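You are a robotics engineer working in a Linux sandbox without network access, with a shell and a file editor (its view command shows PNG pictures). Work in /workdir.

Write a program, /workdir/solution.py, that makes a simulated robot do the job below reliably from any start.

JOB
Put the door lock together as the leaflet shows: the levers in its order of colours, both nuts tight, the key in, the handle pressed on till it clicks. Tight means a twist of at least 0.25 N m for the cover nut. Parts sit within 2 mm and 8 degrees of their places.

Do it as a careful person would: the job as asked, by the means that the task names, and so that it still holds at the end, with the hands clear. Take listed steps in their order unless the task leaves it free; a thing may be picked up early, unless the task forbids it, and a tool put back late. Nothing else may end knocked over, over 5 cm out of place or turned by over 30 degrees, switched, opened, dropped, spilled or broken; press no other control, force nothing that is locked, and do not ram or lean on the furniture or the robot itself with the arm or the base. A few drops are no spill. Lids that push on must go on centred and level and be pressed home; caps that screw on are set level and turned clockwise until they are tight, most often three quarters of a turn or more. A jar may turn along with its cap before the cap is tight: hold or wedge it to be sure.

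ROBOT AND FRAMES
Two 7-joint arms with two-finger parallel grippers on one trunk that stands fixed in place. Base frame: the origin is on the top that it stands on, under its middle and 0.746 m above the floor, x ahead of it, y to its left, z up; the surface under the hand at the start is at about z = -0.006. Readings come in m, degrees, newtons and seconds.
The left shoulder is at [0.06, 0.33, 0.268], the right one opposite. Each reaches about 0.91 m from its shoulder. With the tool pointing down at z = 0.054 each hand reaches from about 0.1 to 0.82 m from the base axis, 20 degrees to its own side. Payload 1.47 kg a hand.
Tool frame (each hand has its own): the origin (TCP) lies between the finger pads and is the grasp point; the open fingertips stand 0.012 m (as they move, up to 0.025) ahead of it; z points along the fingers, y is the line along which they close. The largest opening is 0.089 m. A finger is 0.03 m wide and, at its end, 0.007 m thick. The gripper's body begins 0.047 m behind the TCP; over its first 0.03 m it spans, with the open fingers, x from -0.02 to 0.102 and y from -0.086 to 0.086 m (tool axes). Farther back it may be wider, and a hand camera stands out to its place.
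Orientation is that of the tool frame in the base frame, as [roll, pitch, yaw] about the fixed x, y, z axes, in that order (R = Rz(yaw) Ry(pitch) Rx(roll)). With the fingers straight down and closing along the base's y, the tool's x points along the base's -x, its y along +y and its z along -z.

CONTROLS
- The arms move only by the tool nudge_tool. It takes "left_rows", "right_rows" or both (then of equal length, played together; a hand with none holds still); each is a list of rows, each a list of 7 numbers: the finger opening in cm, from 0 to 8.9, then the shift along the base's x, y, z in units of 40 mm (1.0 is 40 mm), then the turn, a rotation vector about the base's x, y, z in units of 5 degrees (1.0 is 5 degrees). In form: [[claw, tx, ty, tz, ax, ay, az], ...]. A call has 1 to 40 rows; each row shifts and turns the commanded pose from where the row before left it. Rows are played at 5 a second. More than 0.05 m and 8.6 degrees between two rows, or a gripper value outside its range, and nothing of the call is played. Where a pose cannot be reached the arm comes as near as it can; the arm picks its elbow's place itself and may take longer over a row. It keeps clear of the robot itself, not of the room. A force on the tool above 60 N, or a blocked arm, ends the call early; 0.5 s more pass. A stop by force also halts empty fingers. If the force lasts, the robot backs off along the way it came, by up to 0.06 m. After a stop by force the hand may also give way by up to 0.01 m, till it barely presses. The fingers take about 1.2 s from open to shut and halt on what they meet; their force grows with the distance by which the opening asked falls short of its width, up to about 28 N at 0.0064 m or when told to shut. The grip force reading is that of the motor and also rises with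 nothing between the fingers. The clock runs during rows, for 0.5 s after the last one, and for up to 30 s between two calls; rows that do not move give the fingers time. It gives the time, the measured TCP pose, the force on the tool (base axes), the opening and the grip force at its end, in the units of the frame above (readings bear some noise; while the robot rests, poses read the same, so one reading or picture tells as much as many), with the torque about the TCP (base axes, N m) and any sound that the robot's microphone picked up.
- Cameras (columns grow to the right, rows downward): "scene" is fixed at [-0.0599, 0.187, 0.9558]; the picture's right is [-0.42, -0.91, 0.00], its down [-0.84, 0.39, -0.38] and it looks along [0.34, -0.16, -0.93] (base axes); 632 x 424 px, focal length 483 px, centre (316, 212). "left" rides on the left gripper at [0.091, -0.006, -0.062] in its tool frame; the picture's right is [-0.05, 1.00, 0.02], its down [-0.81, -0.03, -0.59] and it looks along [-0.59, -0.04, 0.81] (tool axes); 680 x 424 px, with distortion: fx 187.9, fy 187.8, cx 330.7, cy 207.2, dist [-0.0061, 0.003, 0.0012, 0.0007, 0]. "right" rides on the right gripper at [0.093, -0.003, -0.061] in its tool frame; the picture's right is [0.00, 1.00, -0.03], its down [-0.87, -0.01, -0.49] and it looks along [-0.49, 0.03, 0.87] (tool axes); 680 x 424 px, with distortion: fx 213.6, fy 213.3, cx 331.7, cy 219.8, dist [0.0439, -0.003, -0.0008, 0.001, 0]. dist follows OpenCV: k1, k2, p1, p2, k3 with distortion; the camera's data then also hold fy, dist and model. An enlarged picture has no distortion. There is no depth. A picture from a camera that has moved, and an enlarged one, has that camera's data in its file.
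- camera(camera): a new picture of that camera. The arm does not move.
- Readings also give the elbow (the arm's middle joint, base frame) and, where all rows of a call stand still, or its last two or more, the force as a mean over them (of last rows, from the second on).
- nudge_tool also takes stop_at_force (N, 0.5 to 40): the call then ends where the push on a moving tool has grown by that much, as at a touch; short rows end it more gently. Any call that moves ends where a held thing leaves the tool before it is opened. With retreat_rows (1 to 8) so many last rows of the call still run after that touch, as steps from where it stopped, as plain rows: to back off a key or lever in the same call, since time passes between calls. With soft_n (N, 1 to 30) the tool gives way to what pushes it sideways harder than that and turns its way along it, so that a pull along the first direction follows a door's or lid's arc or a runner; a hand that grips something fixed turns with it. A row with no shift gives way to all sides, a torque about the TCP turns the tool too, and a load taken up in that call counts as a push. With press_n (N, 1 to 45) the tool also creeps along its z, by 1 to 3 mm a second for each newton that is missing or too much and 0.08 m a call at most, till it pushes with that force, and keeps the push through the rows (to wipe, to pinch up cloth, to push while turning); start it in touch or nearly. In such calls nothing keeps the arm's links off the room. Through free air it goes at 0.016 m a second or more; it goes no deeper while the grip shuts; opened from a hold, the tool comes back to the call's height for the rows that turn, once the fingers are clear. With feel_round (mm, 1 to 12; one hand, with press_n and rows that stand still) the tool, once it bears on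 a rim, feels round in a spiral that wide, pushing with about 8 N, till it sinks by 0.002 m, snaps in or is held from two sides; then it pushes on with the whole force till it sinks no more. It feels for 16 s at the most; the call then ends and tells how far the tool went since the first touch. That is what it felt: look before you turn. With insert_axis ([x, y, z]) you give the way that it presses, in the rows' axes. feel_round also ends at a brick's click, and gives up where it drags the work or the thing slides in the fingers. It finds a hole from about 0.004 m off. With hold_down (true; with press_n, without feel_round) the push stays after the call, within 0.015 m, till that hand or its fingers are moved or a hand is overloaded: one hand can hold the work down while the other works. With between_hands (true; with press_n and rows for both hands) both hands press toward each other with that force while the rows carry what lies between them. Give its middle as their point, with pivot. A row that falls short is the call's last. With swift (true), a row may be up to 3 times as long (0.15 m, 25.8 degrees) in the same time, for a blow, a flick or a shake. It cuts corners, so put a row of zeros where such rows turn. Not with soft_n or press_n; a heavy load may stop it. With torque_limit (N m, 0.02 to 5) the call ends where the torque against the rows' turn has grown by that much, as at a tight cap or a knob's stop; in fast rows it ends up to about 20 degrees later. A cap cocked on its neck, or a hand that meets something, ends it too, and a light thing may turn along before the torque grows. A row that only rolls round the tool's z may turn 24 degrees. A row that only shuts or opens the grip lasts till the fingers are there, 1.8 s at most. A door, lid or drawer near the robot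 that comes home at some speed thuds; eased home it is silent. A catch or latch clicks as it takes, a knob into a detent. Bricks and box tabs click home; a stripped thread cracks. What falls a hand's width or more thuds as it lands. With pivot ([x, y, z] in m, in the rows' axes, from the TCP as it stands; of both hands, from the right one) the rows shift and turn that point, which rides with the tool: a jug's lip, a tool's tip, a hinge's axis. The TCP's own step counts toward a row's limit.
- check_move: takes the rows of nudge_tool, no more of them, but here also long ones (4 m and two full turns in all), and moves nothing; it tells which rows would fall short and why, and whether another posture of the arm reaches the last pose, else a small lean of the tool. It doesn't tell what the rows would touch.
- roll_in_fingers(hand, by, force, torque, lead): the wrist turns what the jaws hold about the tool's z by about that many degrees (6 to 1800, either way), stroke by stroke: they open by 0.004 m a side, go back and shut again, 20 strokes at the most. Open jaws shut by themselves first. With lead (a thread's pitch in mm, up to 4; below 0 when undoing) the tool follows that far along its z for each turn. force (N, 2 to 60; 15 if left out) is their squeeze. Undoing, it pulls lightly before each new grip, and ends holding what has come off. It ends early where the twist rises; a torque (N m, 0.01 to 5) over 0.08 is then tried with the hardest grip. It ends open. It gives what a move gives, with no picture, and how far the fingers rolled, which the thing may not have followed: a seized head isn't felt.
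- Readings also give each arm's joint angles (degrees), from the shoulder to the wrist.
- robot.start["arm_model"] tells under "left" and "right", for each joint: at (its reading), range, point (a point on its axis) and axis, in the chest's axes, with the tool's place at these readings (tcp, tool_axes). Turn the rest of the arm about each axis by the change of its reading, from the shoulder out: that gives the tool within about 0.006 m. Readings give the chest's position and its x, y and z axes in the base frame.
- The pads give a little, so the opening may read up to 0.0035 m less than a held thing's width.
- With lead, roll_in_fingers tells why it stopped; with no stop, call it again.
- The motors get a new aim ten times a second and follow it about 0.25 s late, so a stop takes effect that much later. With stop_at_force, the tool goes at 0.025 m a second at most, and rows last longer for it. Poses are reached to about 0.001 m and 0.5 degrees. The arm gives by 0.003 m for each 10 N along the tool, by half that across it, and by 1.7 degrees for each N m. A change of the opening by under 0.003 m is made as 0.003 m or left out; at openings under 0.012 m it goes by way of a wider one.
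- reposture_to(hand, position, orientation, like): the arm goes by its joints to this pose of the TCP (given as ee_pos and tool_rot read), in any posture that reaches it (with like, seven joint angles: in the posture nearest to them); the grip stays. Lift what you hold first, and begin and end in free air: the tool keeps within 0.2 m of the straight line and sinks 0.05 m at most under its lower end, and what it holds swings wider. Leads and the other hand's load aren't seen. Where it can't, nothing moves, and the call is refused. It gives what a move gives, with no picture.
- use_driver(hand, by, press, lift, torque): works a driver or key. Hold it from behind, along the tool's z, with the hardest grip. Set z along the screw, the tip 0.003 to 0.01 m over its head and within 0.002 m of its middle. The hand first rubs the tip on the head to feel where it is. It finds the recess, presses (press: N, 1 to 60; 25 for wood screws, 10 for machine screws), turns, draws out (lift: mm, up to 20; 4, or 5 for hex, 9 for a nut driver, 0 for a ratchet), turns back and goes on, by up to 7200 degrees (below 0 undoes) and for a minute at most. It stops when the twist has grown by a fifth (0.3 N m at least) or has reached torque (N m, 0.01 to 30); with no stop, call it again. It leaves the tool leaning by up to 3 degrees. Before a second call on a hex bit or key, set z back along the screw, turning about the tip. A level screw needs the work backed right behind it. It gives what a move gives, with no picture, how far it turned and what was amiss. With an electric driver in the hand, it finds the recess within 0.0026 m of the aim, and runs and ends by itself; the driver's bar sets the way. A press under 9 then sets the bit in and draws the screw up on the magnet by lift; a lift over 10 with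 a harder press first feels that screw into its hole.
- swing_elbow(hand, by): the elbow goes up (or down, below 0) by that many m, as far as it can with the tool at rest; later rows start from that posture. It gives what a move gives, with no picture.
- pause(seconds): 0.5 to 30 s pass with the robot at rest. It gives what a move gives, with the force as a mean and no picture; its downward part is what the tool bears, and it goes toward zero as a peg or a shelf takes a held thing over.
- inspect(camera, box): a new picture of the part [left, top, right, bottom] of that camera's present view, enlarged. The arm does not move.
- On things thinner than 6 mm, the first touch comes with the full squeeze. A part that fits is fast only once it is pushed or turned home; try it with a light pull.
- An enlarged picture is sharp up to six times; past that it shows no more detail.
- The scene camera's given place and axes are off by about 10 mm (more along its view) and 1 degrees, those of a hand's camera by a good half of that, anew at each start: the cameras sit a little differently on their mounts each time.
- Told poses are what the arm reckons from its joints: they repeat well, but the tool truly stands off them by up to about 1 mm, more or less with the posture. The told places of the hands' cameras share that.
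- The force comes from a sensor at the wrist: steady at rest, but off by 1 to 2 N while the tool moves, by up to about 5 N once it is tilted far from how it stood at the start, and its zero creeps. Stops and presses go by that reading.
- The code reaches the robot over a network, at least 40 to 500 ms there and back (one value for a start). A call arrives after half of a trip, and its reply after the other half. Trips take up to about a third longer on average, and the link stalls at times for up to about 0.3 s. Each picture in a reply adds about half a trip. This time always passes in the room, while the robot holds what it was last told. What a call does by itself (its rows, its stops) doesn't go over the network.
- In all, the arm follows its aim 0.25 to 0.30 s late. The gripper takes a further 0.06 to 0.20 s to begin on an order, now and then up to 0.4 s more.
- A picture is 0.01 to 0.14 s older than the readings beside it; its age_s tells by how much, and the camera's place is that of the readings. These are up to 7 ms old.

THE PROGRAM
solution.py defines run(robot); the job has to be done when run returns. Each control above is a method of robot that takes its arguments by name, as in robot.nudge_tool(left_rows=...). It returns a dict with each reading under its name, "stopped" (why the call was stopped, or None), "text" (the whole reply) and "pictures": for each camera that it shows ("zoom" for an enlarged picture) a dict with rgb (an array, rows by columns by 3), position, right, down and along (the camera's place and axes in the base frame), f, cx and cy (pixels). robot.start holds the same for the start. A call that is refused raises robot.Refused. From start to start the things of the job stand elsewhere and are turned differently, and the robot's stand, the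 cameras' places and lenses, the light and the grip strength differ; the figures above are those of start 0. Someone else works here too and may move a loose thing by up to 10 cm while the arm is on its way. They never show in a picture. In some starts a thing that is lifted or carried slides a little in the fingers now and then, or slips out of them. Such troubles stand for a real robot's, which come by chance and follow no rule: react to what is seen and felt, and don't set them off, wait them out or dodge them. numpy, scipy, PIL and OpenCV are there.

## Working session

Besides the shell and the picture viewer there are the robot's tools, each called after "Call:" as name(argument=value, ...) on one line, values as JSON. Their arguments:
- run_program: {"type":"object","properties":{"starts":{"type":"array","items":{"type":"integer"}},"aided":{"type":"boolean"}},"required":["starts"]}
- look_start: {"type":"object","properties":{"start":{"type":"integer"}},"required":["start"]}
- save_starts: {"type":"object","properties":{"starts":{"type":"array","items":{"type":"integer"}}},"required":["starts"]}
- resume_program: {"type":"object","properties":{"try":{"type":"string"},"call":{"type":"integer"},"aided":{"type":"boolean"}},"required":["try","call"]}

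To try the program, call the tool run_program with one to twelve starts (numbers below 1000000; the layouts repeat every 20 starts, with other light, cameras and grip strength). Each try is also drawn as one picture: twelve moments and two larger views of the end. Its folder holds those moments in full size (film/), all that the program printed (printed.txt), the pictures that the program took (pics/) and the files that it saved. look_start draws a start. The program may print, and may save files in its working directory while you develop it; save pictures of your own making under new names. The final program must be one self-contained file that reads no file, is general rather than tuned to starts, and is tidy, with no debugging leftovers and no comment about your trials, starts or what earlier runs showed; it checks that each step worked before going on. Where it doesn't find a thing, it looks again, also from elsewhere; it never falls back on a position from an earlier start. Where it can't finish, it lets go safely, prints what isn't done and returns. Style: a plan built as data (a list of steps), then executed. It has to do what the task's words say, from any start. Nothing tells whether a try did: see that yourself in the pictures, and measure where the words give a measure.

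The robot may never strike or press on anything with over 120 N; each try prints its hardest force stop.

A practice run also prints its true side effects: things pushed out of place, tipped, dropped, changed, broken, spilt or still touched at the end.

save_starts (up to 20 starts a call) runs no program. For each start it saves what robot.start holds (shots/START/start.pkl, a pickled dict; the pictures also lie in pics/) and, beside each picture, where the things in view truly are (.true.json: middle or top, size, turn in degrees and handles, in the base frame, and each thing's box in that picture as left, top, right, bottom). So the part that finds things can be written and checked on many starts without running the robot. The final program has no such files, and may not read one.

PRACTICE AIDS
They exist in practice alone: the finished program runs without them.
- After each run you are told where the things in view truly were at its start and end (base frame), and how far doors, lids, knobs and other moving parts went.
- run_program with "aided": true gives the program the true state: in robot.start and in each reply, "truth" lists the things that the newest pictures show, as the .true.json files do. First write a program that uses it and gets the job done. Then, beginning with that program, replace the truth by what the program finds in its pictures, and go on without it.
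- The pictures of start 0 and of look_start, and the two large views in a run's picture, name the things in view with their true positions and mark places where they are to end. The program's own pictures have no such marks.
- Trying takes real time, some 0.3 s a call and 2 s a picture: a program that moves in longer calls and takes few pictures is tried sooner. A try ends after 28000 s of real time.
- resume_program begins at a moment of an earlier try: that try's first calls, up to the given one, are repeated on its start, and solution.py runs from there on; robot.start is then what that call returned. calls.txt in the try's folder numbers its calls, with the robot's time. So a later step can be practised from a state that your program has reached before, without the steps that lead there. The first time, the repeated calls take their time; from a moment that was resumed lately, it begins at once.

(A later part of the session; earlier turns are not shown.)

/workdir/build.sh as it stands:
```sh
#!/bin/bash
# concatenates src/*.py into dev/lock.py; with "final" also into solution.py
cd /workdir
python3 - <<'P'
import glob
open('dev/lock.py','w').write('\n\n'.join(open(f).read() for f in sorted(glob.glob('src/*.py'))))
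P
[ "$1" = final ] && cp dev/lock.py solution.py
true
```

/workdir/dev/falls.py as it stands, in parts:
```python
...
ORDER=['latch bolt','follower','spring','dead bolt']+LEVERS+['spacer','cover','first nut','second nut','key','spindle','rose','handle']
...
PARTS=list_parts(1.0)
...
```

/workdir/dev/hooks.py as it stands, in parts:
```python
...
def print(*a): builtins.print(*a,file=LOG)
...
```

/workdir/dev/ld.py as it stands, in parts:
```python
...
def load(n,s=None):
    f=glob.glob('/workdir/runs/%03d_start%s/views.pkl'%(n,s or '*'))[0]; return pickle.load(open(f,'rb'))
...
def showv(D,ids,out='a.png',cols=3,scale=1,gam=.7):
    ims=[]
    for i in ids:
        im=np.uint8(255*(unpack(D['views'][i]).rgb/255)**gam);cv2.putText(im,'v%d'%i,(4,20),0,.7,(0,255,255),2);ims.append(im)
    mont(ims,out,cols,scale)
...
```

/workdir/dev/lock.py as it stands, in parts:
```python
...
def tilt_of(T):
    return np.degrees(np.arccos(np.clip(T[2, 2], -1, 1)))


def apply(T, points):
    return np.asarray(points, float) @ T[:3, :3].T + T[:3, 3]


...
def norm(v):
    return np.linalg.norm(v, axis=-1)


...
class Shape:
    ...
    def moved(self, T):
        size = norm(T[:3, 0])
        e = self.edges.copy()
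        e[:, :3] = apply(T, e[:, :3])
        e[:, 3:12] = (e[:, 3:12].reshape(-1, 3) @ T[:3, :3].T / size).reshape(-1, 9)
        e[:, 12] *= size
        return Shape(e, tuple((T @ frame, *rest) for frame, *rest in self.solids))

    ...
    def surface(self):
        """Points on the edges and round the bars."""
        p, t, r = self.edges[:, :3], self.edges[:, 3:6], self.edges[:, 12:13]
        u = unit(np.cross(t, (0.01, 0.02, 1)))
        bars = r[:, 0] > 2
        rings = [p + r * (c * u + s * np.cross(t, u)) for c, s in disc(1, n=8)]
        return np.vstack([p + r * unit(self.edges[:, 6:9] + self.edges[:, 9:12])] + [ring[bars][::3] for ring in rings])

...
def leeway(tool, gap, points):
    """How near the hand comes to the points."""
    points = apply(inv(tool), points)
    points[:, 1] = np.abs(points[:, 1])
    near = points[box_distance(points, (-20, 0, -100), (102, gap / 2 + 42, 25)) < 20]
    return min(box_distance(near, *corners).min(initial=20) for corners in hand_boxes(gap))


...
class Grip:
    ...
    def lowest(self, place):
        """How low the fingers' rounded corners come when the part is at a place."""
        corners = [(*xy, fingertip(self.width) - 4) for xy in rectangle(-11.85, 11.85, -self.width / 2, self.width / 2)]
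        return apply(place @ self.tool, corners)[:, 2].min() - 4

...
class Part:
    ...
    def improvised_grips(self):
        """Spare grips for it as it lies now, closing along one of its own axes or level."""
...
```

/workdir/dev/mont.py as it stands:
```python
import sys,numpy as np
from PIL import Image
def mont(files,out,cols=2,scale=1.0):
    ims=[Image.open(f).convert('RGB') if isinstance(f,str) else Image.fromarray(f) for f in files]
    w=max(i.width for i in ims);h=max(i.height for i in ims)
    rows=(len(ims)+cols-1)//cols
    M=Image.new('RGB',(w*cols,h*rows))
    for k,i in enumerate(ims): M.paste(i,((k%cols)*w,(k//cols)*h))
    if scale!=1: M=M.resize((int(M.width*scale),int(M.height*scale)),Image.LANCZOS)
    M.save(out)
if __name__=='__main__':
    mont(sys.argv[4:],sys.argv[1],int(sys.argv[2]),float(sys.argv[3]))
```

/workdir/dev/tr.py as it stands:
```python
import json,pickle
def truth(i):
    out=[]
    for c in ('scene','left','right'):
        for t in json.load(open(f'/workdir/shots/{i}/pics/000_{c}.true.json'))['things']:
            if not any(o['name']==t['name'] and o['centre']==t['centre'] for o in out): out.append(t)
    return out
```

```bash
cd /workdir && grep -H -i "left the\|leaves the\|has left" runs/*/log.txt | sed 's/runs\///; s/\/log.txt://' | cut -c1-210 | head -50; cat src/50_room.py | head -70
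```

```text
016_start31   #241 t365 l nudge [459.3 -92.9  40.9] g0.0 F [-0.2 -0.3  0. ]  stopped in row 1 (left hand): the held thing left the tool; the commanded pose is now the measured one
028_start41   #60 t89 l nudge [460.7 -22.5  62.2] g0.0 F [-0.1 -0.1 -0.1]  stopped in row 5 (left hand): the held thing left the tool; the commanded pose is now the measured one
028_start41PRINT Trying again: the left hand did not get there: stopped in row 5 (left hand): the held thing left the tool; the commanded pose is now the measured one.
028_start41   #79 t109 l nudge [467.7 -22.8 127.3] g0.0 F [-0.1  0.1 -0.4]  stopped in row 3 (left hand): the held thing left the tool; the commanded pose is now the measured one
028_start41PRINT Trying again: the left hand did not get there: stopped in row 3 (left hand): the held thing left the tool; the commanded pose is now the measured one.
028_start41   #330 t408 l nudge [ 213.4 -296.4  120.7] g0.0 F [-0.1  0.1 -0.3]  stopped in row 3 (left hand): the held thing left the tool; the commanded pose is now the measured one
028_start41PRINT Trying again: the left hand did not get there: stopped in row 3 (left hand): the held thing left the tool; the commanded pose is now the measured one.
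031_start44   #191 t255 r nudge [298.7 -28.7  42.4] g0.0 F [0.1 0.4 0.6] {'stop_at_force': 4.0} stopped in row 7 (right hand): the held thing left the tool; the commanded pose is now the measured one
037_start61   #226 t305 r nudge [ 387.  -302.2   51.8] g34.3 F [0.3 0.4 0.7]  stopped in row 2 (right hand): the held thing left the tool; the commanded pose is now the measured one
044_start78   #246 t450 r nudge [152.7  30.   51.7] g0.0 F [-0.2  0.7  0.2]  stopped in row 1 (right hand): the held thing left the tool; the commanded pose is now the measured one
044_start78PRINT Setback: the right hand did not get there: stopped in row 1 (right hand): the held thing left the tool; the commanded pose is now the measured one.
044_start88   #230 t347 r nudge [ 192.2 -168.1  121.9] g0.0 F [ 0.4 -0.4 -0.2]  stopped in row 4 (right hand): the held thing left the tool; the commanded pose is now the measured one
044_start88PRINT Setback: the right hand did not get there: stopped in row 4 (right hand): the held thing left the tool; the commanded pose is now the measured one.
044_start88   #336 t457 r nudge [ 193.3 -167.1   42.7] g0.0 F [ 0.6 -0.2  0.1] {'stop_at_force': 3} stopped in row 8 (right hand): the held thing left the tool; the commanded pose is now the measured one
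046_start104   #66 t100 l nudge [342.7 -63.9  69.6] g0.0 F [ 0.5 -0.3  0.3]  stopped in row 3 (left hand): the held thing left the tool; the commanded pose is now the measured one
046_start104PRINT Setback: the left hand did not get there: stopped in row 3 (left hand): the held thing left the tool; the commanded pose is now the measured one.
046_start104   #94 t156 l nudge [340.6 -61.3 116.1] g0.0 F [ 0.  -0.3  0.5]  stopped in row 5 (left hand): the held thing left the tool; the commanded pose is now the measured one
046_start104PRINT Setback: the left hand did not get there: stopped in row 5 (left hand): the held thing left the tool; the commanded pose is now the measured one.
046_start104   #264 t415 r nudge [210.2 256.1 119.1] g0.0 F [ 0.7 -0.6 -0.6]  stopped in row 4 (right hand): the held thing left the tool; the commanded pose is now the measured one
046_start104PRINT Setback: the right hand did not get there: stopped in row 4 (right hand): the held thing left the tool; the commanded pose is now the measured one.
046_start106   #84 t147 r nudge [485.9 204.8  77.2] g0.0 F [-0.3 -0.7 -0.4]  stopped in row 6 (right hand): the held thing left the tool; the commanded pose is now the measured one
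046_start106PRINT Setback: the right hand did not get there: stopped in row 6 (right hand): the held thing left the tool; the commanded pose is now the measured one.
046_start116   #660 t1084 r nudge [ 212.5 -391.7   66.1] g0.0 F [0.3 0.6 0.7]  stopped in row 1 (right hand): the held thing left the tool; the commanded pose is now the measured one
048_start37   #206 t459 l nudge [458.1 368.6  25.1] g0.0 F [-0.3 -1.4  1.1]  stopped in row 1 (left hand): the held thing left the tool; the commanded pose is now the measured one
050_start104   #221 t356 r repos [312.2 105.1 156.4] g0.0 F [ 0.9 -0.7 -0.1] [ 38.  11.  23. 116.  -6.  53.  75.] cl76  heard: thud stopped (right hand): the held thing left the tool; the commanded pose is now 
050_start104PRINT Setback: the right arm was stopped: stopped (right hand): the held thing left the tool; the commanded pose is now the measured one.
050_start104   #347 t645 r nudge [454. 228.  61.] g0.0 F [ 0.5  0.  -0.4]  stopped in row 6 (right hand): the held thing left the tool; the commanded pose is now the measured one
050_start104PRINT Setback: the right hand did not get there: stopped in row 6 (right hand): the held thing left the tool; the commanded pose is now the measured one.
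050_start105   #103 t213 r nudge [207.5 380.6  44. ] g0.0 F [0.2 0.  1. ]  stopped in row 1 (right hand): the held thing left the tool; the commanded pose is now the measured one
050_start105   #251 t501 r repos [326.8 188.3 155.5] g0.0 F [ 0.5 -0.1  1.1] [ 42.  27.  25.  95. -14.  60.  79.] cl97  heard: thud stopped (right hand): the held thing left the tool; the commanded pose is now 
050_start105PRINT Setback: the right arm was stopped: stopped (right hand): the held thing left the tool; the commanded pose is now the measured one.
050_start109   #152 t245 l nudge [343.5  76.   75. ] g0.0 F [ 0.5 -0.2  0. ]  stopped in row 6 (left hand): the held thing left the tool; the commanded pose is now the measured one
050_start109PRINT Setback: the left hand did not get there: stopped in row 6 (left hand): the held thing left the tool; the commanded pose is now the measured one.
056_start110   #110 t202 r repos [181.4 255.  139.8] g0.0 F [ 0.3  0.  -0.4] [61. 29. 15. 94.  9. 57. 88.] cl24  heard: thud stopped (right hand): the held thing left the tool; the commanded pose is now the mea
056_start110PRINT Setback: the right arm was stopped: stopped (right hand): the held thing left the tool; the commanded pose is now the measured one.
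056_start110   #224 t451 l repos [351.9 -24.1 305.8] g0.0 F [-0.5  0.7  0.4] [-92.  20.  32.  86.  21. 103. -72.] cl60  heard: thud stopped (left hand): the held thing left the tool; the commanded pose is now t
056_start110PRINT Setback: the left arm was stopped: stopped (left hand): the held thing left the tool; the commanded pose is now the measured one.
056_start113   #192 t326 r repos [348.7  91.4 124.8] g0.0 F [ 0.2 -0.1 -0.2] [ 48.  15.   8. 116.  -3.  49. -20.] cl94  stopped (right hand): the held thing left the tool; the commanded pose is now the measured
056_start113PRINT Setback: the right arm was stopped: stopped (right hand): the held thing left the tool; the commanded pose is now the measured one.
056_start127   #87 t160 r nudge [ 371.6 -400.6   79.9] g0.0 F [ 0.6  0.1 -0.1]  stopped in row 6 (right hand): the held thing left the tool; the commanded pose is now the measured one
056_start127PRINT Setback: the right hand did not get there: stopped in row 6 (right hand): the held thing left the tool; the commanded pose is now the measured one.
# ---------------------------------------------------------------- room for the arms

CLUTTER, RACKS = 85.0, 18.0
HOVER = 100.0
BODY_MARGIN, FLANGE_MARGIN, BASE_ROOM = 18.0, 130.0, 92.0
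UNSEEN_LEAFLET = pose(430, 0, 0, -90) @ LEAFLET_SLOPE, (-900, 0, -300), (900, 330, 0)
HOME = {"left": np.array([5.0, -20, 0, 70, 0, 130, 0]), "right": np.array([-40.0, -35, 20, 80, 0, 135, 0])}
PARKED = {hand: arm_spheres(other, HOME[other])[:2] for hand, other in (HANDS, HANDS[::-1])}


def sphere_gap(centres, radii, others, other_radii, axis=(-1, -2)):
    """The least gap between two sets of spheres; with axis -1, for each of the first set."""
    squares = ((centres ** 2).sum(-1)[..., None] + (others ** 2).sum(-1)[..., None, :]
               - 2 * centres @ np.swapaxes(others, -1, -2))
    return (np.sqrt(np.maximum(squares, 0)) - radii[:, None] - other_radii).min(axis)


def from_base(points):
    """The level way to each point from the axis of the nearer arm's base."""
    return points[..., :2] - np.where(points[..., 1:2] > 0, SHOULDER["left"][:2], SHOULDER["right"][:2])


def trespass(tips):
    """How far fingertips are inside the bulging zone that the robot keeps free round a base."""
    return np.interp(tips[..., 2], (0, 10, 20, 40, 110), (77, 81, 89, 94, 108)) - norm(from_base(tips))


def skirting(tool):
    """A tool pose, shifted out of that zone."""
    tips = apply(tool, (0, 0, 24))
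    return pose(*unit(from_base(tips)) * max(trespass(tips) + 1, 0)) @ tool


def joint_path(*stations):
    return np.vstack([np.linspace(a, b, int(np.abs(b - a).max() / 5) + 3) for a, b in itertools.pairwise(stations)])


@dataclass
class Room:
    """What the arms keep clear of. Walls are taken to stand just beyond what has been seen of the table."""
    table: float = -5.0
    right: float = -440.0
    back: float = 660.0
    blocks: dict = field(default_factory=lambda: {"leaflet": UNSEEN_LEAFLET})
    refused: dict = field(default_factory=lambda: {hand: [] for hand in HANDS})

    def distance(self, points):
        pole = norm(points[..., :2] - (-40, 0)) - np.where(points[..., 2] < 110, 65, 45)
        gaps = [points[..., 1] - self.right, self.back - points[..., 0], pole]
        return np.min(gaps + [box_distance(apply(inv(T), points), *ends) for T, *ends in self.blocks.values()], axis=0)

    def clearance(self, hand, q, load=None):
        """How near an arm comes to the room or the robot. A load, as points on the tool, also clears the clutter."""
        centres, radii, links = arm_spheres(hand, q)
        arm, near, far = (links > 0) & (links < 8), links < 2, links > 4
        over_table = centres[..., 2] - self.table - np.where(links < 7, CLUTTER, RACKS)
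        to_robot = np.minimum(sphere_gap(centres[..., far, :], radii[far], centres[..., near, :], radii[near]),
                              sphere_gap(centres, radii, *PARKED[hand]))
        gaps = [(self.distance(centres) - radii)[..., arm].min(-1),
                3 * (norm(from_base(centres[..., -2, :])) - FLANGE_MARGIN), -40 * trespass(centres[..., -1, :]),
                ((over_table - radii) * np.where(links < 7, 1, 3))[..., arm].min(-1),
                np.maximum(to_robot - BODY_MARGIN, to_robot / 2)]
        if load is not None:
            tool = link_poses(hand, q)[-1]
            points = load @ np.swapaxes(tool[..., :3, :3], -1, -2) + tool[..., None, :3, 3]
            gaps += [self.distance(points).min(-1), 4 * (points[..., 2].min(-1) - self.table - CLUTTER),
                     sphere_gap(points, np.zeros(len(load)), centres[..., near, :], radii[near])]
        return np.min(gaps, axis=0)

    def strain(self, hand, q):
```

```bash
cd /workdir && cat dev/falls.py dev/ld.py dev/t50.py
```

```text
"""dev: drops rough models of the parts (from my own measurements) over the case -> falls.pkl"""
import mujoco,pickle,sys
from lock import *
def B(x0,x1,y0,y1,z0,z1,yaw=0): return ('box',[(x1-x0)/2,(y1-y0)/2,(z1-z0)/2],pose(yaw=yaw)@pose((x0+x1)/2,(y0+y1)/2,(z0+z1)/2))
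def C(r,z0,z1,x=0,y=0): return ('cylinder',[r,(z1-z0)/2],pose(x,y,(z0+z1)/2))
def Post(r,z0,z1,x,y): return ('capsule',[r,(z1-z0-r)/2],pose(x,y,(z0+z1-r)/2))
def M(T,G): return [(t,s,T@p) for t,s,p in G]
def Ring(a,b,z0,z1,x=0,y=0,n=12): return M(pose(x,y),[B(a,b*np.cos(np.pi/n),-b*np.sin(np.pi/n),b*np.sin(np.pi/n),z0,z1,k*360/n) for k in range(n)])
G={}
G['case']=[B(-72.5,72.5,-50.3,50.3,-5,FLOOR),B(-72.5,70,-50.3,-47.6,0,RIM),B(-72.5,70,47.6,50.3,0,RIM),B(-72.5,-69.8,-50,50,0,RIM)]+[B(*o,0,t) for *o,t in ((69.94,72.5,-50.3,-26.98,RIM),(69.94,72.5,3.61,19.53,RIM),(69.94,72.5,42.46,50.3,RIM),(-5.43,3.92,31.2,35,12.12),(-5.43,3.92,42.37,46.3,12.12),(22.95,27.04,19.54,32.58,20.62),(30.16,53.25,16.7,19.9,12.47),(30.16,53.25,32.5,34.9,12.47),(30.16,53.25,19.9,32.5,8.42))]+Ring(9.9,12.8,0,8.3,*HUB)+[C(6.76,0,6.87,*KEYWAY),Post(2.92,0,24.4,*PIVOT),Post(1.92,0,17.1,-42.51,30.02)]+[g for s in STUDS for g in(C(4.26,0,RIM,*s),Post(2.93,0,39.45,*s))]
G['latch bolt']=[B(0,18,-10.25,10.25,0,18.8),B(6.76,12.47,-13.24,13.24,0,18.8),B(18,24,-1,10.25,0,18.8),B(24,29.6,7,10.25,0,18.8),B(-117.6,0,5.04,10.25,0,7.5),B(-117.6,-112.35,-5.6,5.04,0,12.3)]
G['dead bolt']=[B(0,33.5,-14.56,14.56,0,19.1),B(-25,0,-11.5,11.5,0,3.45),B(-47.8,-25,-5.8,11.5,0,3.45),B(-72.5,-45,-9.6,-3.5,0,3.45),B(-72.5,-47.8,3.5,11.5,0,3.45),B(-72.5,-65.4,-3.5,3.5,0,3.45),Post(2.25,3,19.5,*STUMP)]
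G['follower']=[C(9.16,0,24.75),B(-3.78,3.78,8.5,25.1,6.2,12.45)]
G['spring']=M(rotation(1,90),[C(5.6,-13.5,13.5)])
for n in LEVERS: G[n]=[B(*o,0,2.75) for o in((-7.6,-3.6,-7,7),(-3.6,52,3.6,12),(-3.6,15,-12,-3.6),(3.6,27,-9.5,3.6),(27,40,-9.5,-5.2),(38,52,-12.4,-3.5),(44.7,53,-3.5,3.6),(33.5,37.2,-5.2,3.6))]
G['spacer']=Ring(3.3,7.78,0,5.6)
G['cover']=[B(-72.5,72.5,-50.3,50.3,0,2.93),B(-8.63,24,-13.38,1.75,2.93,12.1)]
for n in('first nut','second nut'): G[n]=[C(6.7,0,8.2),C(11.35,8.2,19)]
G['key']=[C(2.86,0,50),B(-1.3,1.3,-10,-2,5.5,17)]+M(pose(z=61.2)@rotation(1,90),[C(12.13,-2.3,2.3)])
G['spindle']=[B(-3.84,3.84,-3.84,3.84,0,56.7)]
G['rose']=Ring(6,20.3,0,7.8)
G['handle']=[C(9.25,0,42)]+M(pose(z=44.75)@rotation(1,-90),[C(8.9,0,107.15)])
ORDER=['latch bolt','follower','spring','dead bolt']+LEVERS+['spacer','cover','first nut','second nut','key','spindle','rose','handle']
def xml(G): return ''.join('<geom type="%s" size="%s" pos="%s" quat="%s"/>'%(t,*(' '.join('%.6f'%x for x in v) for v in(np.array(s)/1e3,p[:3,3]/1e3,np.roll(Rotation.from_matrix(p[:3,:3]).as_quat(),1)))) for t,s,p in G)
PARTS=list_parts(1.0)
def model(name):
    fixed=G['case']+[g for n in ORDER[:ORDER.index(name)] for g in M(pose(z=-THREAD*('nut' in n))@PARTS[n].seat,G[n])]
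    return mujoco.MjModel.from_xml_string('<mujoco><option timestep="0.0005" cone="elliptic"/><default><geom friction="0.3 .002 .0001" condim="6" density="8000" solref=".004 .7"/></default><worldbody><geom type="plane" size="1 1 1" friction=".6 .002 .0002"/>%s<body><freejoint/>%s</body></worldbody></mujoco>'%(xml(fixed),xml(G[name])))
if __name__=='__main__':
  rng=np.random.default_rng(1);out={}
  for name in ORDER:
    if name in('cover','second lever','third lever','second nut'): continue
    m=model(name);d=mujoco.MjData(m);P=PARTS[name];out[name]=[]
    for k in range(60):
        mujoco.mj_resetData(m,d);r=rng.uniform(5,70);u=disc(1,n=360)[rng.integers(360)];g=P.grips[0].frame
        T=pose(*r*u,105-P.seat[2,3])@P.seat@g@twist((0,0,0,*rng.normal(0,6,2),rng.normal(0,r/2)))@inv(g)
        d.qpos[:]=np.r_[T[:3,3]/1e3,np.roll(Rotation.from_matrix(T[:3,:3]).as_quat(),1)];d.qvel[:]=np.r_[-u*rng.uniform(0,.1),0,rng.normal(0,2,3)]
        mujoco.mj_step(m,d,4000)
        T=pose(*d.qpos[:3]*1e3);T[:3,:3]=Rotation.from_quat(np.roll(d.qpos[3:],-1)).as_matrix();out[name].append(T)
    off=[min(np.degrees(np.arccos(np.clip((A[2,:3]@L[2,:3]),-1,1))) for A in P.attitudes for L in P.alike(T)) if name!='spring' else abs(np.degrees(np.arcsin(T[2,0]))) for T in out[name]]
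    print(name,'seated',sum(P.seated(T) for T in out[name]),'off attitude <5,<15,<25,<35,<50,more',np.histogram(off,(0,5,15,25,35,50,181))[0],flush=True)
  pickle.dump(out,open('falls.pkl','wb'))
from lock import *
import pickle,glob,time
from mont import mont
np.set_printoptions(precision=2,suppress=True,linewidth=170)
def unpack(d):
    v=View(np.ascontiguousarray(cv2.imdecode(d['jpg'],1)[...,::-1]),d['camera'],d['focal'],d['centre'],draw_fingers(d['gap']).weighted(0).moved(d['tool']),d['tool']);v.d=d;return v
def load(n,s=None):
    f=glob.glob('/workdir/runs/%03d_start%s/views.pkl'%(n,s or '*'))[0]; return pickle.load(open(f,'rb'))
def draw(shape,T,v,k=1,gam=1,im=None):
    if im is None: im=cv2.resize((255*(v.rgb/255.)**gam).astype(np.uint8),None,fx=k,fy=k,interpolation=cv2.INTER_CUBIC)
    P=Probes(*probe(shape,T,v,1))
    if len(P.points):
        b=P.nearest(np.zeros(len(P.points)),1.6*(.1+.5*P.pixel))[1]
        for u,x in zip(v.project(apply(T,P.points)),b): cv2.circle(im,tuple(np.rint(((u+.5)*k-.5)*8).astype(int)),6,(0,255,0) if x>.5 else (255,0,0),-1,cv2.LINE_AA,3)
    return im
from tr import truth
def survey(s):
    f=sorted(glob.glob('/workdir/runs/00[679]_start%d/views.pkl'%s))[-1];D=pickle.load(open(f,'rb'))
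    V=[unpack(d) for d in D['views']];T=truth(s%20)
    for d in D['views']:
        for t in d['truth'] or []:
            if not any(o['name']==t['name'] for o in T): T.append(t)
    TT={}
    for d in D['views'][::-1]+[D]:
        for t in d['truth'] or []:
            n=t['name']
            if n in TT and n=='cover nut' and norm(np.subtract(TT[n]['centre'],t['centre']))>.01: n+=' 2'
            TT.setdefault(n,t)
    return V,TT
def rectv(v,F,xr,yr,k=3,gam=.7):
    xs=np.arange(xr[0],xr[1],1/k);ys=np.arange(yr[1],yr[0],-1/k)
    P=np.stack([*np.meshgrid(xs,ys),np.zeros((len(ys),len(xs)))],-1)
    return np.uint8(255*(cv2.remap(v.rgb,v.project(apply(F,P)).astype(np.float32),None,cv2.INTER_CUBIC)/255)**gam)
def tpose(t,z=None): return pose(t['centre'][0]*1000,t['centre'][1]*1000,t['foot_top_z'][0]*1000 if z is None else z,t['yaw'])
def show(D,ids,out='a.png',cols=3,scale=1,gam=.7,plain=False):
    ims=[]
    for i in ids:
        F=D['fits'][i];v=unpack(D['views'][F['views'][-1]])
        im=draw(Shape() if plain else Shape(F['shape'].edges.astype(float),F['shape'].solids).scaled(F['fit'].size),F['fit'].pose,v,1,gam)
        cv2.putText(im,'%d %s %.2f'%(i,F['name'],F['fit'].score),(4,20),0,.7,(0,255,255),2);ims.append(im)
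    mont(ims,out,cols,scale)
def showv(D,ids,out='a.png',cols=3,scale=1,gam=.7):
    ims=[]
    for i in ids:
        im=np.uint8(255*(unpack(D['views'][i]).rgb/255)**gam);cv2.putText(im,'v%d'%i,(4,20),0,.7,(0,255,255),2);ims.append(im)
    mont(ims,out,cols,scale)
def ck(run,tag): return pickle.loads(pickle.load(open(glob.glob('/workdir/runs/%s*/ck.pkl'%run)[0],'rb'))[tag])
def showm(L,out='a.png',cols=3,scale=.75,gam=.7):
    """L: (run,start,view) -> best fit in that view"""
    ims=[];cache={}
    for r,s,n in L:
        if (r,s) not in cache: cache.clear();cache[r,s]=load(r,s)
        D=cache[r,s];v=unpack(D['views'][n]);Fs=[F for F in D['fits'] if F['views'][-1]==n]
        F=max(Fs,key=lambda F:F['fit'].score) if Fs else None
        im=draw(Shape(F['shape'].edges.astype(float),F['shape'].solids).scaled(F['fit'].size),F['fit'].pose,v,1,gam) if F else np.uint8(255*(v.rgb/255)**gam)
        cv2.putText(im,'%d:%d %s'%(s,n,'%s %.2f'%(F['name'],F['fit'].score) if F else ''),(4,20),0,.7,(0,255,255),2);ims.append(im)
    mont(ims,out,cols,scale)
def bench_at(run,tag):
    C=ck(run,tag);b=C['bench'];new=list_parts(b.size)
    for n,p in new.items():
        for f in ('place','fitted','lost','colour','disturbed','tried','home'):
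            if hasattr(b.parts[n],f): setattr(p,f,getattr(b.parts[n],f))
    b.parts=new;return b
def fmt(P,R,n=6): return ' '.join('%.2f(%d,%d,%d t%d)'%(f.score,*apply(f.pose,P.shape.middle),tilt_of(f.pose)) for f in R[:n])
from ld import *
D=load(51,104); b=bench_at('051_start104','seek 34'); P=b.parts['key']
V=lambda r:[unpack(D['views'][i]) for i in r]
class A:
    def __init__(s,v): s.v=v
    def look(s,*a): return s.v
pt=np.r_[apply(b.stand.place,(0,10,0))[:2],b.room.table+20]
ch=Chart(V(range(30,34)),pt-125,pt+125,.7)
for n in ('key','spindle'): print(n,fmt(b.parts[n],b.sightings(b.parts[n],ch)),b.berth(b.parts[n])[:3,3])
f0=b.sightings(P,ch)[0]
L=V((38,39,40)); it=iter(L); b.hover=lambda *a:A(next(it))
f=b.examine(P,np.array((440,-187,35.))); print(fmt(P,[f]),f.pose[2],f.pose[:3,3]); mont([draw(b.look_of(P,f.pose),f.pose,v) for v in L]+[draw(b.look_of(P,f0.pose),f0.pose,v) for v in ch.views],'a.png',3,.75)
```

```bash
cd /workdir && ./build.sh && cd dev && export OMP_NUM_THREADS=1 && cat > t53.py <<'E'
from ld import *
from falls import ORDER,PARTS
import sys
F=pickle.load(open('falls.pkl','rb'))
def topview(shape,P,T,txt,extra=None):
    im=np.full((260,400,3),255,np.uint8)
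    def dots(pts,col):
        for p in pts[np.argsort(pts[:,2])]:
            c=col(p[2]); cv2.circle(im,(int(180+2*p[0]),int(130-2*p[1])),1,c,-1)
    dots(shape.surface(),lambda z:(int(230-min(z,26)*8),)*3)
    dots(apply(T,P.shape.surface()),lambda z:(int(min(255,z*10)),0,int(max(0,255-z*10))))
    if extra is not None: dots(extra,lambda z:(0,200,0))
    cv2.putText(im,txt,(4,16),0,.5,(0,120,0),2);return im
if __name__=='__main__':
  ims=[]
  for name in('first lever','fourth lever'):
    P=PARTS[name];S=sum((PARTS[n].shape.moved(PARTS[n].seat) for n in ORDER[:ORDER.index(name)]),PARTS['case'].shape);pts=S.surface();t=time.time()
    for k,T in enumerate(F[name][:30]):
        P.place=T;near=pts[norm((pts-apply(T,P.shape.middle))[:,:2])<norm(P.shape.extent)/2+50]
        G=list(P.improvised_grips())[::2]
        new=max([leeway(T@g.tool,g.width+3,near) for g in G if g.lowest(T)>-.5]+[-9])
        if new<.3: ims.append(topview(S,P,T,'%s %d room %.1f tilt %d'%(name,k,new,tilt_of(T))))
    print(name,len(ims),time.time()-t)
  mont(ims[:20],'a.png',4,1)
E
python3 t53.py
```

```text
first lever 13 26.68771767616272
fourth lever 29 34.21911931037903
```

View /workdir/dev/a.png

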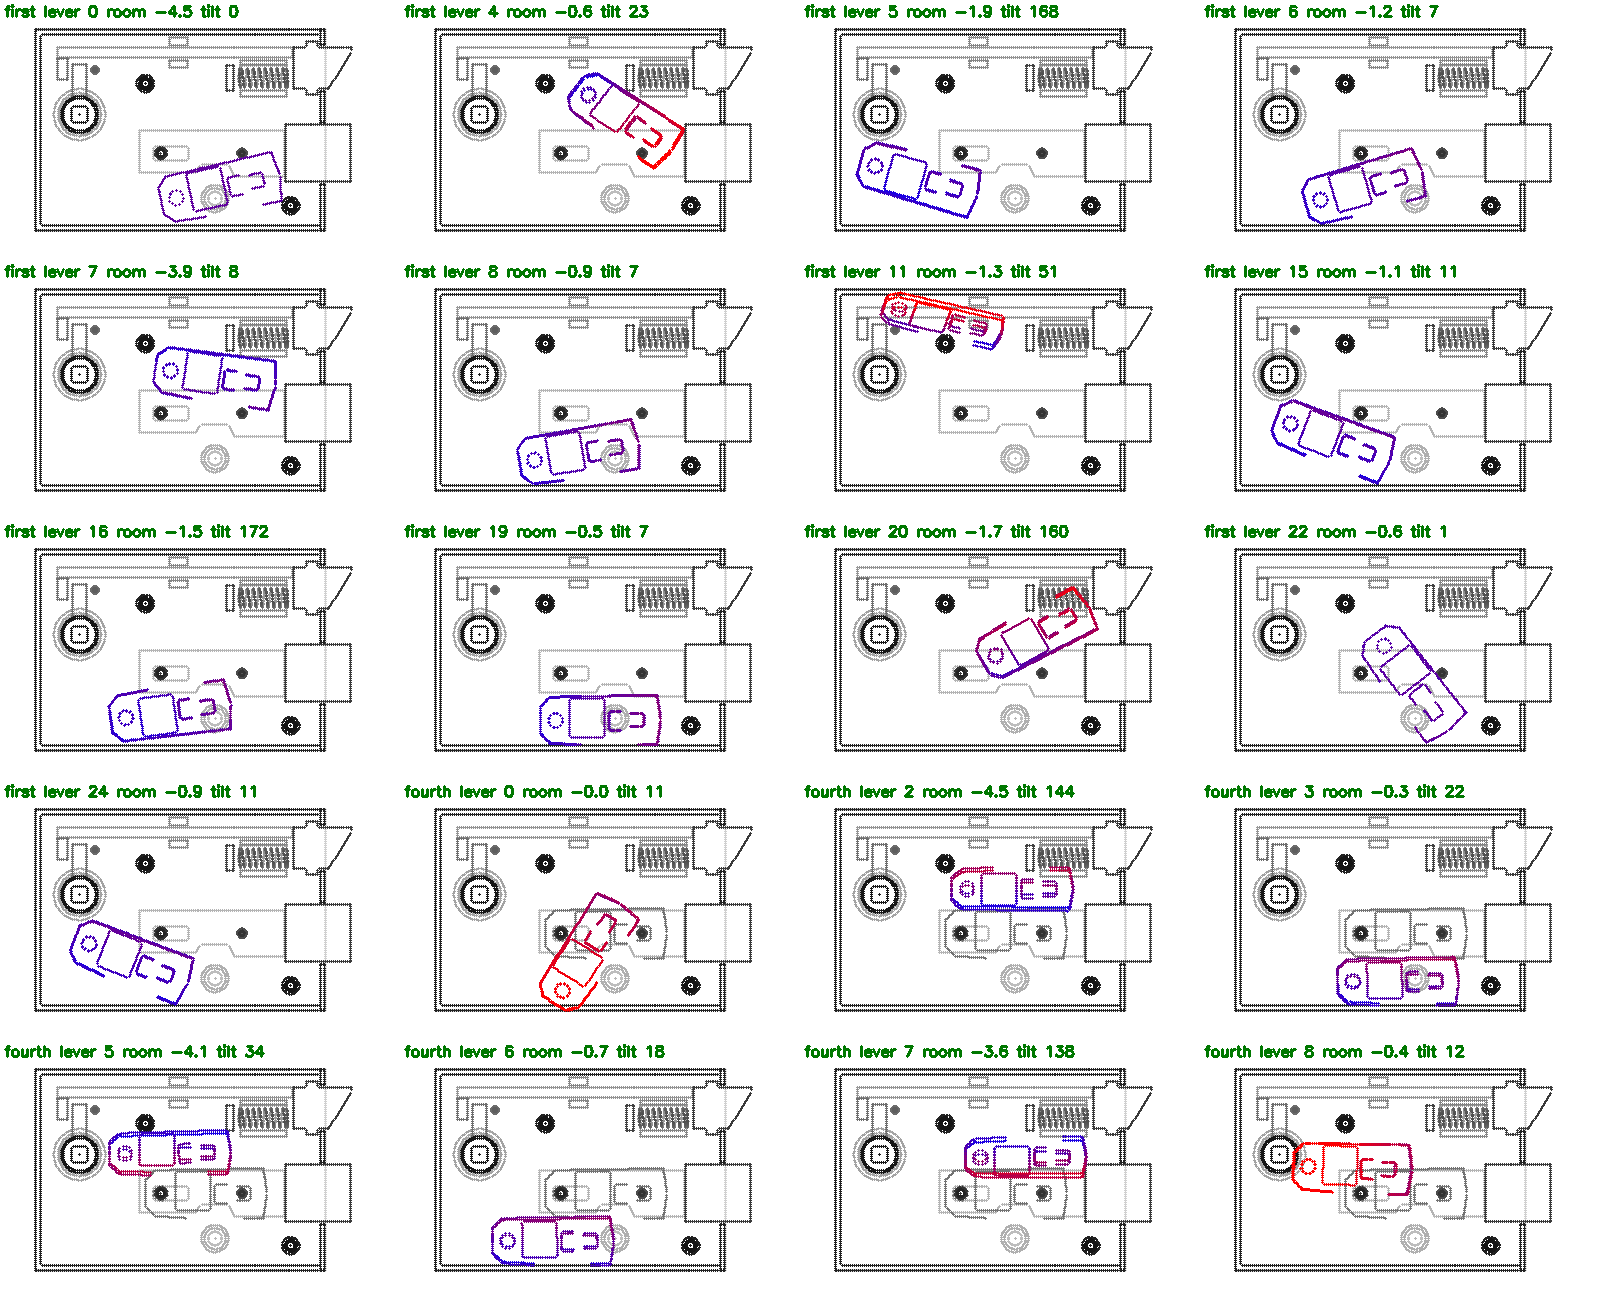

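```bash
cd /workdir && grep -n "SEEK\|EXAMINED\|cand foll" runs/056_start110/log.txt | cut -c1-200 | head -40; grep -n "SEEK\|EXAMINED" runs/056_start113/log.txt | cut -c1-200 | head -8
```

```text
31:   cand follower 0.68(112,201,-6 y-108 t0) 0.54(112,201,-6 y69 t0) 0.52(112,201,-6 y159 t0) 0.44(112,201,-6 y-28 t0) 0.32(289,106,-6 y-92 t0) 1s
83:   SEEK follower 41
86:   cand follower 0.69(184,253,-7 y-110 t0) 0.54(184,253,-7 y-20 t0) 0.49(184,252,-7 y158 t0) 0.42(184,253,-7 y74 t0) 0.33(264,151,-6 y88 t0) 1s
94:   cand follower 0.83(185,253,-6 y-109 t0) 0.25(201,247,-6 y72 t0) 0s
95:   cand follower 0.81(185,253,-6 y-109 t0) 0.20(201,249,-6 y67 t0) 0s
96:   cand follower 0.90(185,252,-6 y-109 t0) 0.17(201,248,-6 y72 t0) 0s
103:   EXAMINED follower at [192. 250.   5.] -> 0.78 [192.8 250.7   5.3] up [-0. -0.  1.] low -0.7 v47 2s
123:   SEEK follower 51
127:   cand follower 0.62(112,219,2 y-51 t90) 0.56(114,219,10 y-51 t90) 0.52(116,219,18 y-52 t90) 0.50(118,220,26 y-52 t90) 0.48(219,173,10 y83 t90) 15s
139:   cand follower 0.68(112,219,2 y-52 t89) 0.61(132,234,2 y127 t89) 0.54(115,219,10 y-50 t90) 0.48(134,235,10 y130 t89) 0.44(118,219,18 y-49 t90) 2s
140:   cand follower 0.69(112,219,2 y-51 t89) 0.66(132,235,2 y128 t90) 0.63(110,220,10 y-52 t90) 0.57(130,235,10 y126 t90) 0.56(109,220,18 y-53 t89) 2s
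141:   cand follower 0.75(112,218,2 y-51 t89) 0.62(110,216,10 y-52 t89) 0.52(110,213,18 y-51 t89) 0.46(127,230,2 y128 t89) 0.44(132,226,50 y-54 t179) 2s
155:   EXAMINED follower at [118. 233.   1.] -> 0.67 [117.7 232.8   0.1] up [-0.98 -0.21  0.  ] low -1.0 v57 12s
175:   SEEK follower 60
182:   cand follower 0.59(112,219,2 y-52 t89) 0.53(112,220,10 y-53 t89) 0.45(251,163,50 y-91 t179) 0.44(207,168,34 y-173 t90) 0.44(257,160,42 y-92 t179) 17s
190:   cand follower 0.74(112,218,2 y-52 t89) 0.62(115,218,10 y-51 t89) 0.58(132,234,2 y129 t89) 0.54(135,233,10 y127 t90) 0.48(118,218,18 y-51 t90) 2s
191:   cand follower 0.73(112,218,2 y-52 t90) 0.63(132,234,2 y128 t89) 0.57(114,220,10 y-50 t90) 0.53(133,236,10 y129 t89) 0.47(134,238,18 y127 t90) 2s
192:   cand follower 0.75(112,218,2 y-51 t89) 0.64(110,216,10 y-51 t89) 0.52(109,214,18 y-52 t89) 0.45(126,230,2 y128 t90) 0.42(107,212,26 y-56 t89) 2s
206:   EXAMINED follower at [118. 233.   1.] -> 0.67 [118.  232.4   0.2] up [-0.98 -0.21  0.  ] low -0.8 v66 11s
226:   SEEK follower 69
232:   cand follower 0.60(112,219,2 y-52 t89) 0.54(112,220,10 y-53 t89) 0.46(293,160,50 y-93 t179) 0.45(251,163,50 y-92 t179) 0.45(298,157,42 y-94 t179) 16s
240:   cand follower 0.73(112,219,2 y-52 t89) 0.63(115,218,10 y-51 t89) 0.55(131,233,2 y127 t90) 0.52(135,234,10 y129 t89) 0.48(117,219,18 y-51 t90) 2s
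241:   cand follower 0.72(112,218,2 y-52 t90) 0.64(132,234,2 y128 t89) 0.58(114,220,10 y-50 t90) 0.53(133,236,10 y129 t89) 0.47(134,238,18 y127 t89) 2s
242:   cand follower 0.75(112,218,2 y-51 t89) 0.64(110,216,10 y-51 t89) 0.52(109,214,18 y-52 t89) 0.46(127,230,2 y128 t90) 0.42(132,226,50 y-54 t179) 2s
256:   EXAMINED follower at [118. 234.   1.] -> 0.67 [117.8 232.6  -0.5] up [-0.98 -0.21 -0.  ] low -1.6 v75 11s
284:   SEEK follower 79
287:   cand follower 0.50(375,87,50 y-93 t179) 0.49(226,21,42 y156 t179) 0.49(233,36,42 y-24 t179) 0.49(280,6,17 y79 t0) 0.48(236,35,50 y-24 t179) 17s
294:   cand follower 0.46(353,100,50 y86 t179) 0.46(350,100,42 y87 t179) 0.45(345,103,26 y86 t179) 0.44(343,102,18 y89 t179) 0.41(348,102,34 y88 t179) 2s
295:   cand follower 0.49(377,104,26 y-92 t179) 0.46(378,103,18 y-91 t179) 0.45(376,106,34 y-91 t179) 0.41(367,109,50 y-92 t179) 0.41(374,108,42 y-91 t179) 2s
296:   cand follower 0.47(374,94,34 y-92 t179) 0.43(376,96,26 y-93 t179) 0.43(374,92,42 y-93 t179) 0.41(373,89,50 y-93 t179) 0.36(377,98,18 y-93 t179) 2s
310:   EXAMINED follower at [368.  88.  38.] -> 0.35 [350.8 103.3   4.4] up [ 0. -0. -1.] low -1.5 v85 11s
316:   cand follower 0.49(274,9,18 y64 t179) 0.44(274,0,34 y-23 t90) 0.42(283,7,50 y-98 t179) 0.40(274,8,-6 y-115 t0) 0.39(269,22,34 y-92 t179) 2s
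317:   cand follower 0.42(265,15,1 y72 t0) 0.41(264,20,50 y59 t179) 0.40(266,13,-6 y72 t0) 0.40(265,17,42 y63 t179) 0.39(263,20,25 y72 t0) 2s
318:   cand follower 0.50(264,0,34 y171 t179) 0.46(265,1,1 y-9 t0) 0.44(266,3,-6 y-8 t0) 0.42(263,-1,42 y169 t179) 0.41(262,-6,50 y170 t179) 2s
334:   EXAMINED follower at [273.   8.  30.] -> 0.33 [280.8   5.5   3.4] up [-0. -0. -1.] low -2.5 v88 13s
338:   cand follower 0.43(288,6,50 y63 t179) 0.42(283,6,34 y62 t179) 0.42(281,6,9 y-118 t0) 0.42(274,8,18 y64 t179) 0.42(290,20,34 y155 t90) 2s
339:   cand follower 0.41(267,16,42 y64 t179) 0.41(304,-8,2 y-23 t90) 0.41(267,15,9 y-119 t0) 0.38(285,-9,50 y156 t179) 0.38(275,30,34 y156 t90) 2s
340:   cand follower 0.44(284,5,34 y-114 t90) 0.42(290,15,2 y-113 t89) 0.40(289,12,10 y-113 t90) 0.39(287,10,26 y-115 t90) 0.39(267,0,1 y-112 t0) 2s
356:   EXAMINED follower at [290.   4.  38.] -> 0.34 [299.8   5.2   0.1] up [-0.98 -0.21 -0.  ] low -0.9 v91 13s
358:   cand follower 0.45(510,25,42 y169 t179) 0.44(391,124,2 y99 t89) 0.44(509,25,50 y169 t179) 0.43(390,120,10 y99 t89) 0.43(390,117,18 y99 t90) 30s
225:   SEEK first lever 76
249:   EXAMINED first lever at [332.  88.   1.] -> 0.68 [332.   87.4  -0.3] up [0. 0. 1.] low 6.5 v82 9s
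265:   SEEK first lever 85
290:   EXAMINED first lever at [331.  76.   1.] -> 0.65 [329.2  73.2   0.4] up [0. 0. 1.] low 7.2 v91 9s
303:   SEEK first lever 94
328:   EXAMINED first lever at [331.  73.   1.] -> 0.64 [328.9  71.9   0.5] up [0. 0. 1.] low 7.3 v100 10s
341:   SEEK first lever 103
365:   EXAMINED first lever at [328.  71.   1.] -> 0.80 [327.7  70.7   0.4] up [0. 0. 1.] low 7.1 v109 7s
```

```bash
cd /workdir && sed -n '156,175p;207,226p;257,284p' runs/056_start110/log.txt | cut -c1-220; cd dev; python3 -c "
from ld import *
D=load(56,110); showv(D,[79,80,81,82,86,87],cols=3,scale=.8)"
```

```text
   LOOSE follower [-125.19 -231.38    5.19 -110.04   14.1   104.83]
   choose left [  4.   9.   7.   9. -90.   9.] lean -45 at [112. 219.   2. -38.  82.  20.]
   #133 t264 l repos [225.7 350.2 199.1] g88.7 F [-0.1 -0.9  0.5] [-40. -11.  58. 138.  -4. 105.  89.] cl74  
   #134 t266 l repos [277.4 361.6 188.2] g88.7 F [-0.2 -0.9  0.3] [-50.  -6.  72. 133. -10. 100.  74.] cl97  
   #135 t270 l repos [ -6.2 439.3 216.9] g88.7 F [-1.8  0.4 -0.6] [ 72.  51.  88. 139. -23. 134. -45.] cl42  
   #136 t271 l repos [-143.6  433.6  160.4] g88.7 F [-1.3  0.5 -0.9] [ 78.  51.  91. 128. -29. 111. -34.] cl132  
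   #137 t273 l repos [ 87.9 173.4 165.1] g88.7 F [-1.1  0.7 -0.5] [127.  88. 102. 161. -27.  91. -94.] cl38  
   #138 REFUSED the robot refused reposture_to: it found no way there; nothing moved
   #139 REFUSED the robot refused reposture_to: it found no way there; nothing moved
   #140 t275 l nudge [104.  218.5 132.8] g88.7 F [-0.8  0.3  0.1]  left hand out of reach, approached as far as the arm can: row 3 (row 3: the arm would meet the robot's body; short by 0.008 m and 2.0 degrees)
      fit41 v58 follower: 0.72 seen 151 [ 0.17  0.12  0.54 -0.56 -0.07 -0.01] 1.2s 
   #142 t278 l nudge [103.9 218.2 133. ] g46.1 F [-0.8  0.5  0. ]  
   #143 t282 l nudge [104.  218.4  57.8] g45.6 F [-0.9  0.7 -0.2] {'stop_at_force': 6} 
      fit42 v59 follower: 0.77 seen 151 [-0.41 -0.18 -0.45 -0.13  0.04  0.01] 0.0s 
   #145 t283 l pause [104.1 218.4  58. ] g45.6 F [-0.9  0.8 -0.2] {'seconds': 0.6} 
   #146 t284 l nudge [103.4 218.1  46.7] g45.6 F [-0.8  0.6 -0.2] {'stop_at_force': 5} 
   #147 t287 l nudge [103.4 218.2  28.5] g45.6 F [-0.8  0.7  0. ] {'stop_at_force': 5} 
PRINT Setback: the fingers met something beside the follower.
   #148 t289 l nudge [104.1 218.4 128.9] g46.1 F [-1.   0.5 -0.3]  
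   SEEK follower 60
   LOOSE follower [-124.94 -230.92    5.36 -110.15   14.16  104.77]
   choose left [  4.   9.   7.   9. -90.   9.] lean -45 at [113. 219.   2. -38.  82.  20.]
   #169 t344 l repos [226.7 351.2 199.8] g88.7 F [-0.2 -1.   0.6] [-40. -10.  57. 137.  -4. 105.  89.] cl75  
   #170 t347 l repos [  3.5 584.8 139.2] g88.7 F [-0.9  0.2 -0.5] [ 21.  14. 104. 139. -32.  88.  39.] cl132  
   #171 t349 l repos [ -7.  438.4 217.1] g88.7 F [-1.8  0.3 -0.9] [ 72.  51.  88. 139. -22. 133. -45.] cl41  
   #172 t350 l repos [-144.8  431.8  160. ] g88.7 F [-1.4 -0.2 -0.7] [ 78.  51.  91. 128. -28. 111. -34.] cl132  
   #173 t353 l repos [ 88.5 173.1 165.7] g88.7 F [-1.2  0.5 -0.5] [126.  88. 102. 162. -26.  91. -94.] cl39  
   #174 REFUSED the robot refused reposture_to: it found no way there; nothing moved
   #175 REFUSED the robot refused reposture_to: it found no way there; nothing moved
   #176 t354 l nudge [104.7 219.1 131.9] g88.7 F [-0.8  0.7 -0.1]  left hand out of reach, approached as far as the arm can: row 3 (row 3: the arm would meet the robot's body; short by 0.007 m and 2.0 degrees)
      fit56 v67 follower: 0.73 seen 151 [-0.36  0.58  0.5  -0.4  -0.02  0.01] 0.0s 
   #178 t356 l nudge [104.6 218.8 132.1] g46.4 F [-0.7  0.7 -0.2]  
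   #179 t360 l nudge [104.9 219.   57.2] g46.4 F [-0.7  0.4  0. ] {'stop_at_force': 6} 
      fit57 v68 follower: 0.78 seen 151 [-0.22 -0.13 -0.54 -0.25  0.03  0.01] 0.0s 
   #181 t362 l pause [104.9 219.   57.3] g46.4 F [-0.7  0.6 -0.1] {'seconds': 0.6} 
   #182 t363 l nudge [104.7 218.3  44.8] g46.4 F [-0.7  0.9  0.2] {'stop_at_force': 5} 
   #183 t365 l nudge [104.7 219.   27. ] g46.4 F [-0.8  0.9  0.1] {'stop_at_force': 5} 
PRINT Setback: the fingers met something beside the follower.
   #184 t367 l nudge [104.7 219.4 126.5] g46.4 F [-0.9  0.5 -0.2]  
   SEEK follower 69
   LOOSE follower [-125.05 -231.18    4.64 -110.28   13.84  104.68]
   choose left [  3.   1.  13. -63. -78.  78.] lean -45 at [113. 219.   1. -39.  82.  20.]
   #204 t421 l repos [127.4 220.4 131.2] g88.7 F [0.1 0.2 0.9] [-132.  -70.   77.  152.   33.  106.  126.] cl22  
      fit71 v76 follower: 0.72 seen 158 [ 0.08  0.04 -0.08 -0.27 -0.06 -0.02] 1.2s 
   #206 t424 l nudge [127.4 220.5 131.1] g36.7 F [0.1 0.2 1. ]  
   #207 t428 l nudge [127.7 220.4  53.5] g36.7 F [0.1 0.  1. ] {'stop_at_force': 6} 
      fit72 v77 follower: 0.75 seen 158 [ 0.05 -0.45  0.3  -0.22 -0.08 -0.04] 0.0s 
   #209 t429 l pause [127.6 220.3  53.7] g36.7 F [0.1 0.1 0.9] {'seconds': 0.6} 
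   #210 t430 l nudge [128.5 219.9  41.5] g36.7 F [0.1 0.1 1.1] {'stop_at_force': 5} 
   #211 t432 l nudge [128.5 220.2  25.2] g36.7 F [0.1 0.1 1. ] {'stop_at_force': 5} 
   #212 t434 l nudge [128.6 220.1  25.3] g25.2 F [0.1 0.2 1. ]  
   #213 t436 l nudge [128.4 220.3  70.2] g25.2 F [0.1 0.1 0.3]  
   #214 t437 l pause [128.4 220.4  70.6] g25.2 F [0.2 0.  0.5] {'seconds': 0.6} 
   #215 t439 l nudge [128.4 219.8 127.1] g25.2 F [ 0.1 -0.1  0.4]  
      fit73 v78 follower: 0.72 seen 158 [ 0.12 -0.02  0.01 -0.07 -0.01 -0.02] 1.2s 
      held [-0.04 -0.02 -0.18  0.    0.02  0.07] to seat [-124.95 -230.31  106.32 -110.72   13.17  105.17]
   MEETING inf 0s
   #217 t443 l repos [271.2 200.9 236.7] g25.2 F [0.2 0.2 0. ] [-116.  -42.   61.  130.   28.  108.   62.] cl132  
   #218 REFUSED the robot refused reposture_to: it found no way there; nothing moved
   #219 t444 l repos [300.6 180.5 276.4] g25.2 F [0.3 0.3 0.2] [-107.  -29.   53.  123.   26.  106.   42.] cl132  
   #220 t445 l repos [321.3 152.2 310.5] g25.2 F [ 0.1  0.4 -0.3] [-102.  -20.   47.  116.   25.  106.   20.] cl132  
   #221 t447 l repos [333.9 114.7 333.7] g25.2 F [0.1 0.7 0.1] [-99. -10.  42. 108.  24. 105.  -4.] cl132  
   #222 t448 l repos [342.4  70.7 342.1] g25.2 F [-0.2  0.6 -0.1] [-98.  -1.  39. 101.  24. 105. -27.] cl132  
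   #223 t450 l repos [348.5  23.  333. ] g25.2 F [-0.4  0.8  0.1] [-91.  10.  32.  93.  23. 104. -50.] cl87  
   #224 t451 l repos [351.9 -24.1 305.8] g0.0 F [-0.5  0.7  0.4] [-92.  20.  32.  86.  21. 103. -72.] cl60  heard: thud stopped (left hand): the held thing left the tool; the commanded pose is now the measured one
PRINT Setback: the left arm was stopped: stopped (left hand): the held thing left the tool; the commanded pose is now the measured one.
   #225 t453 l nudge [351.9 -24.1 305.8] g29.9 F [-0.4  0.7  0.3]  
   SEEK follower 79
```

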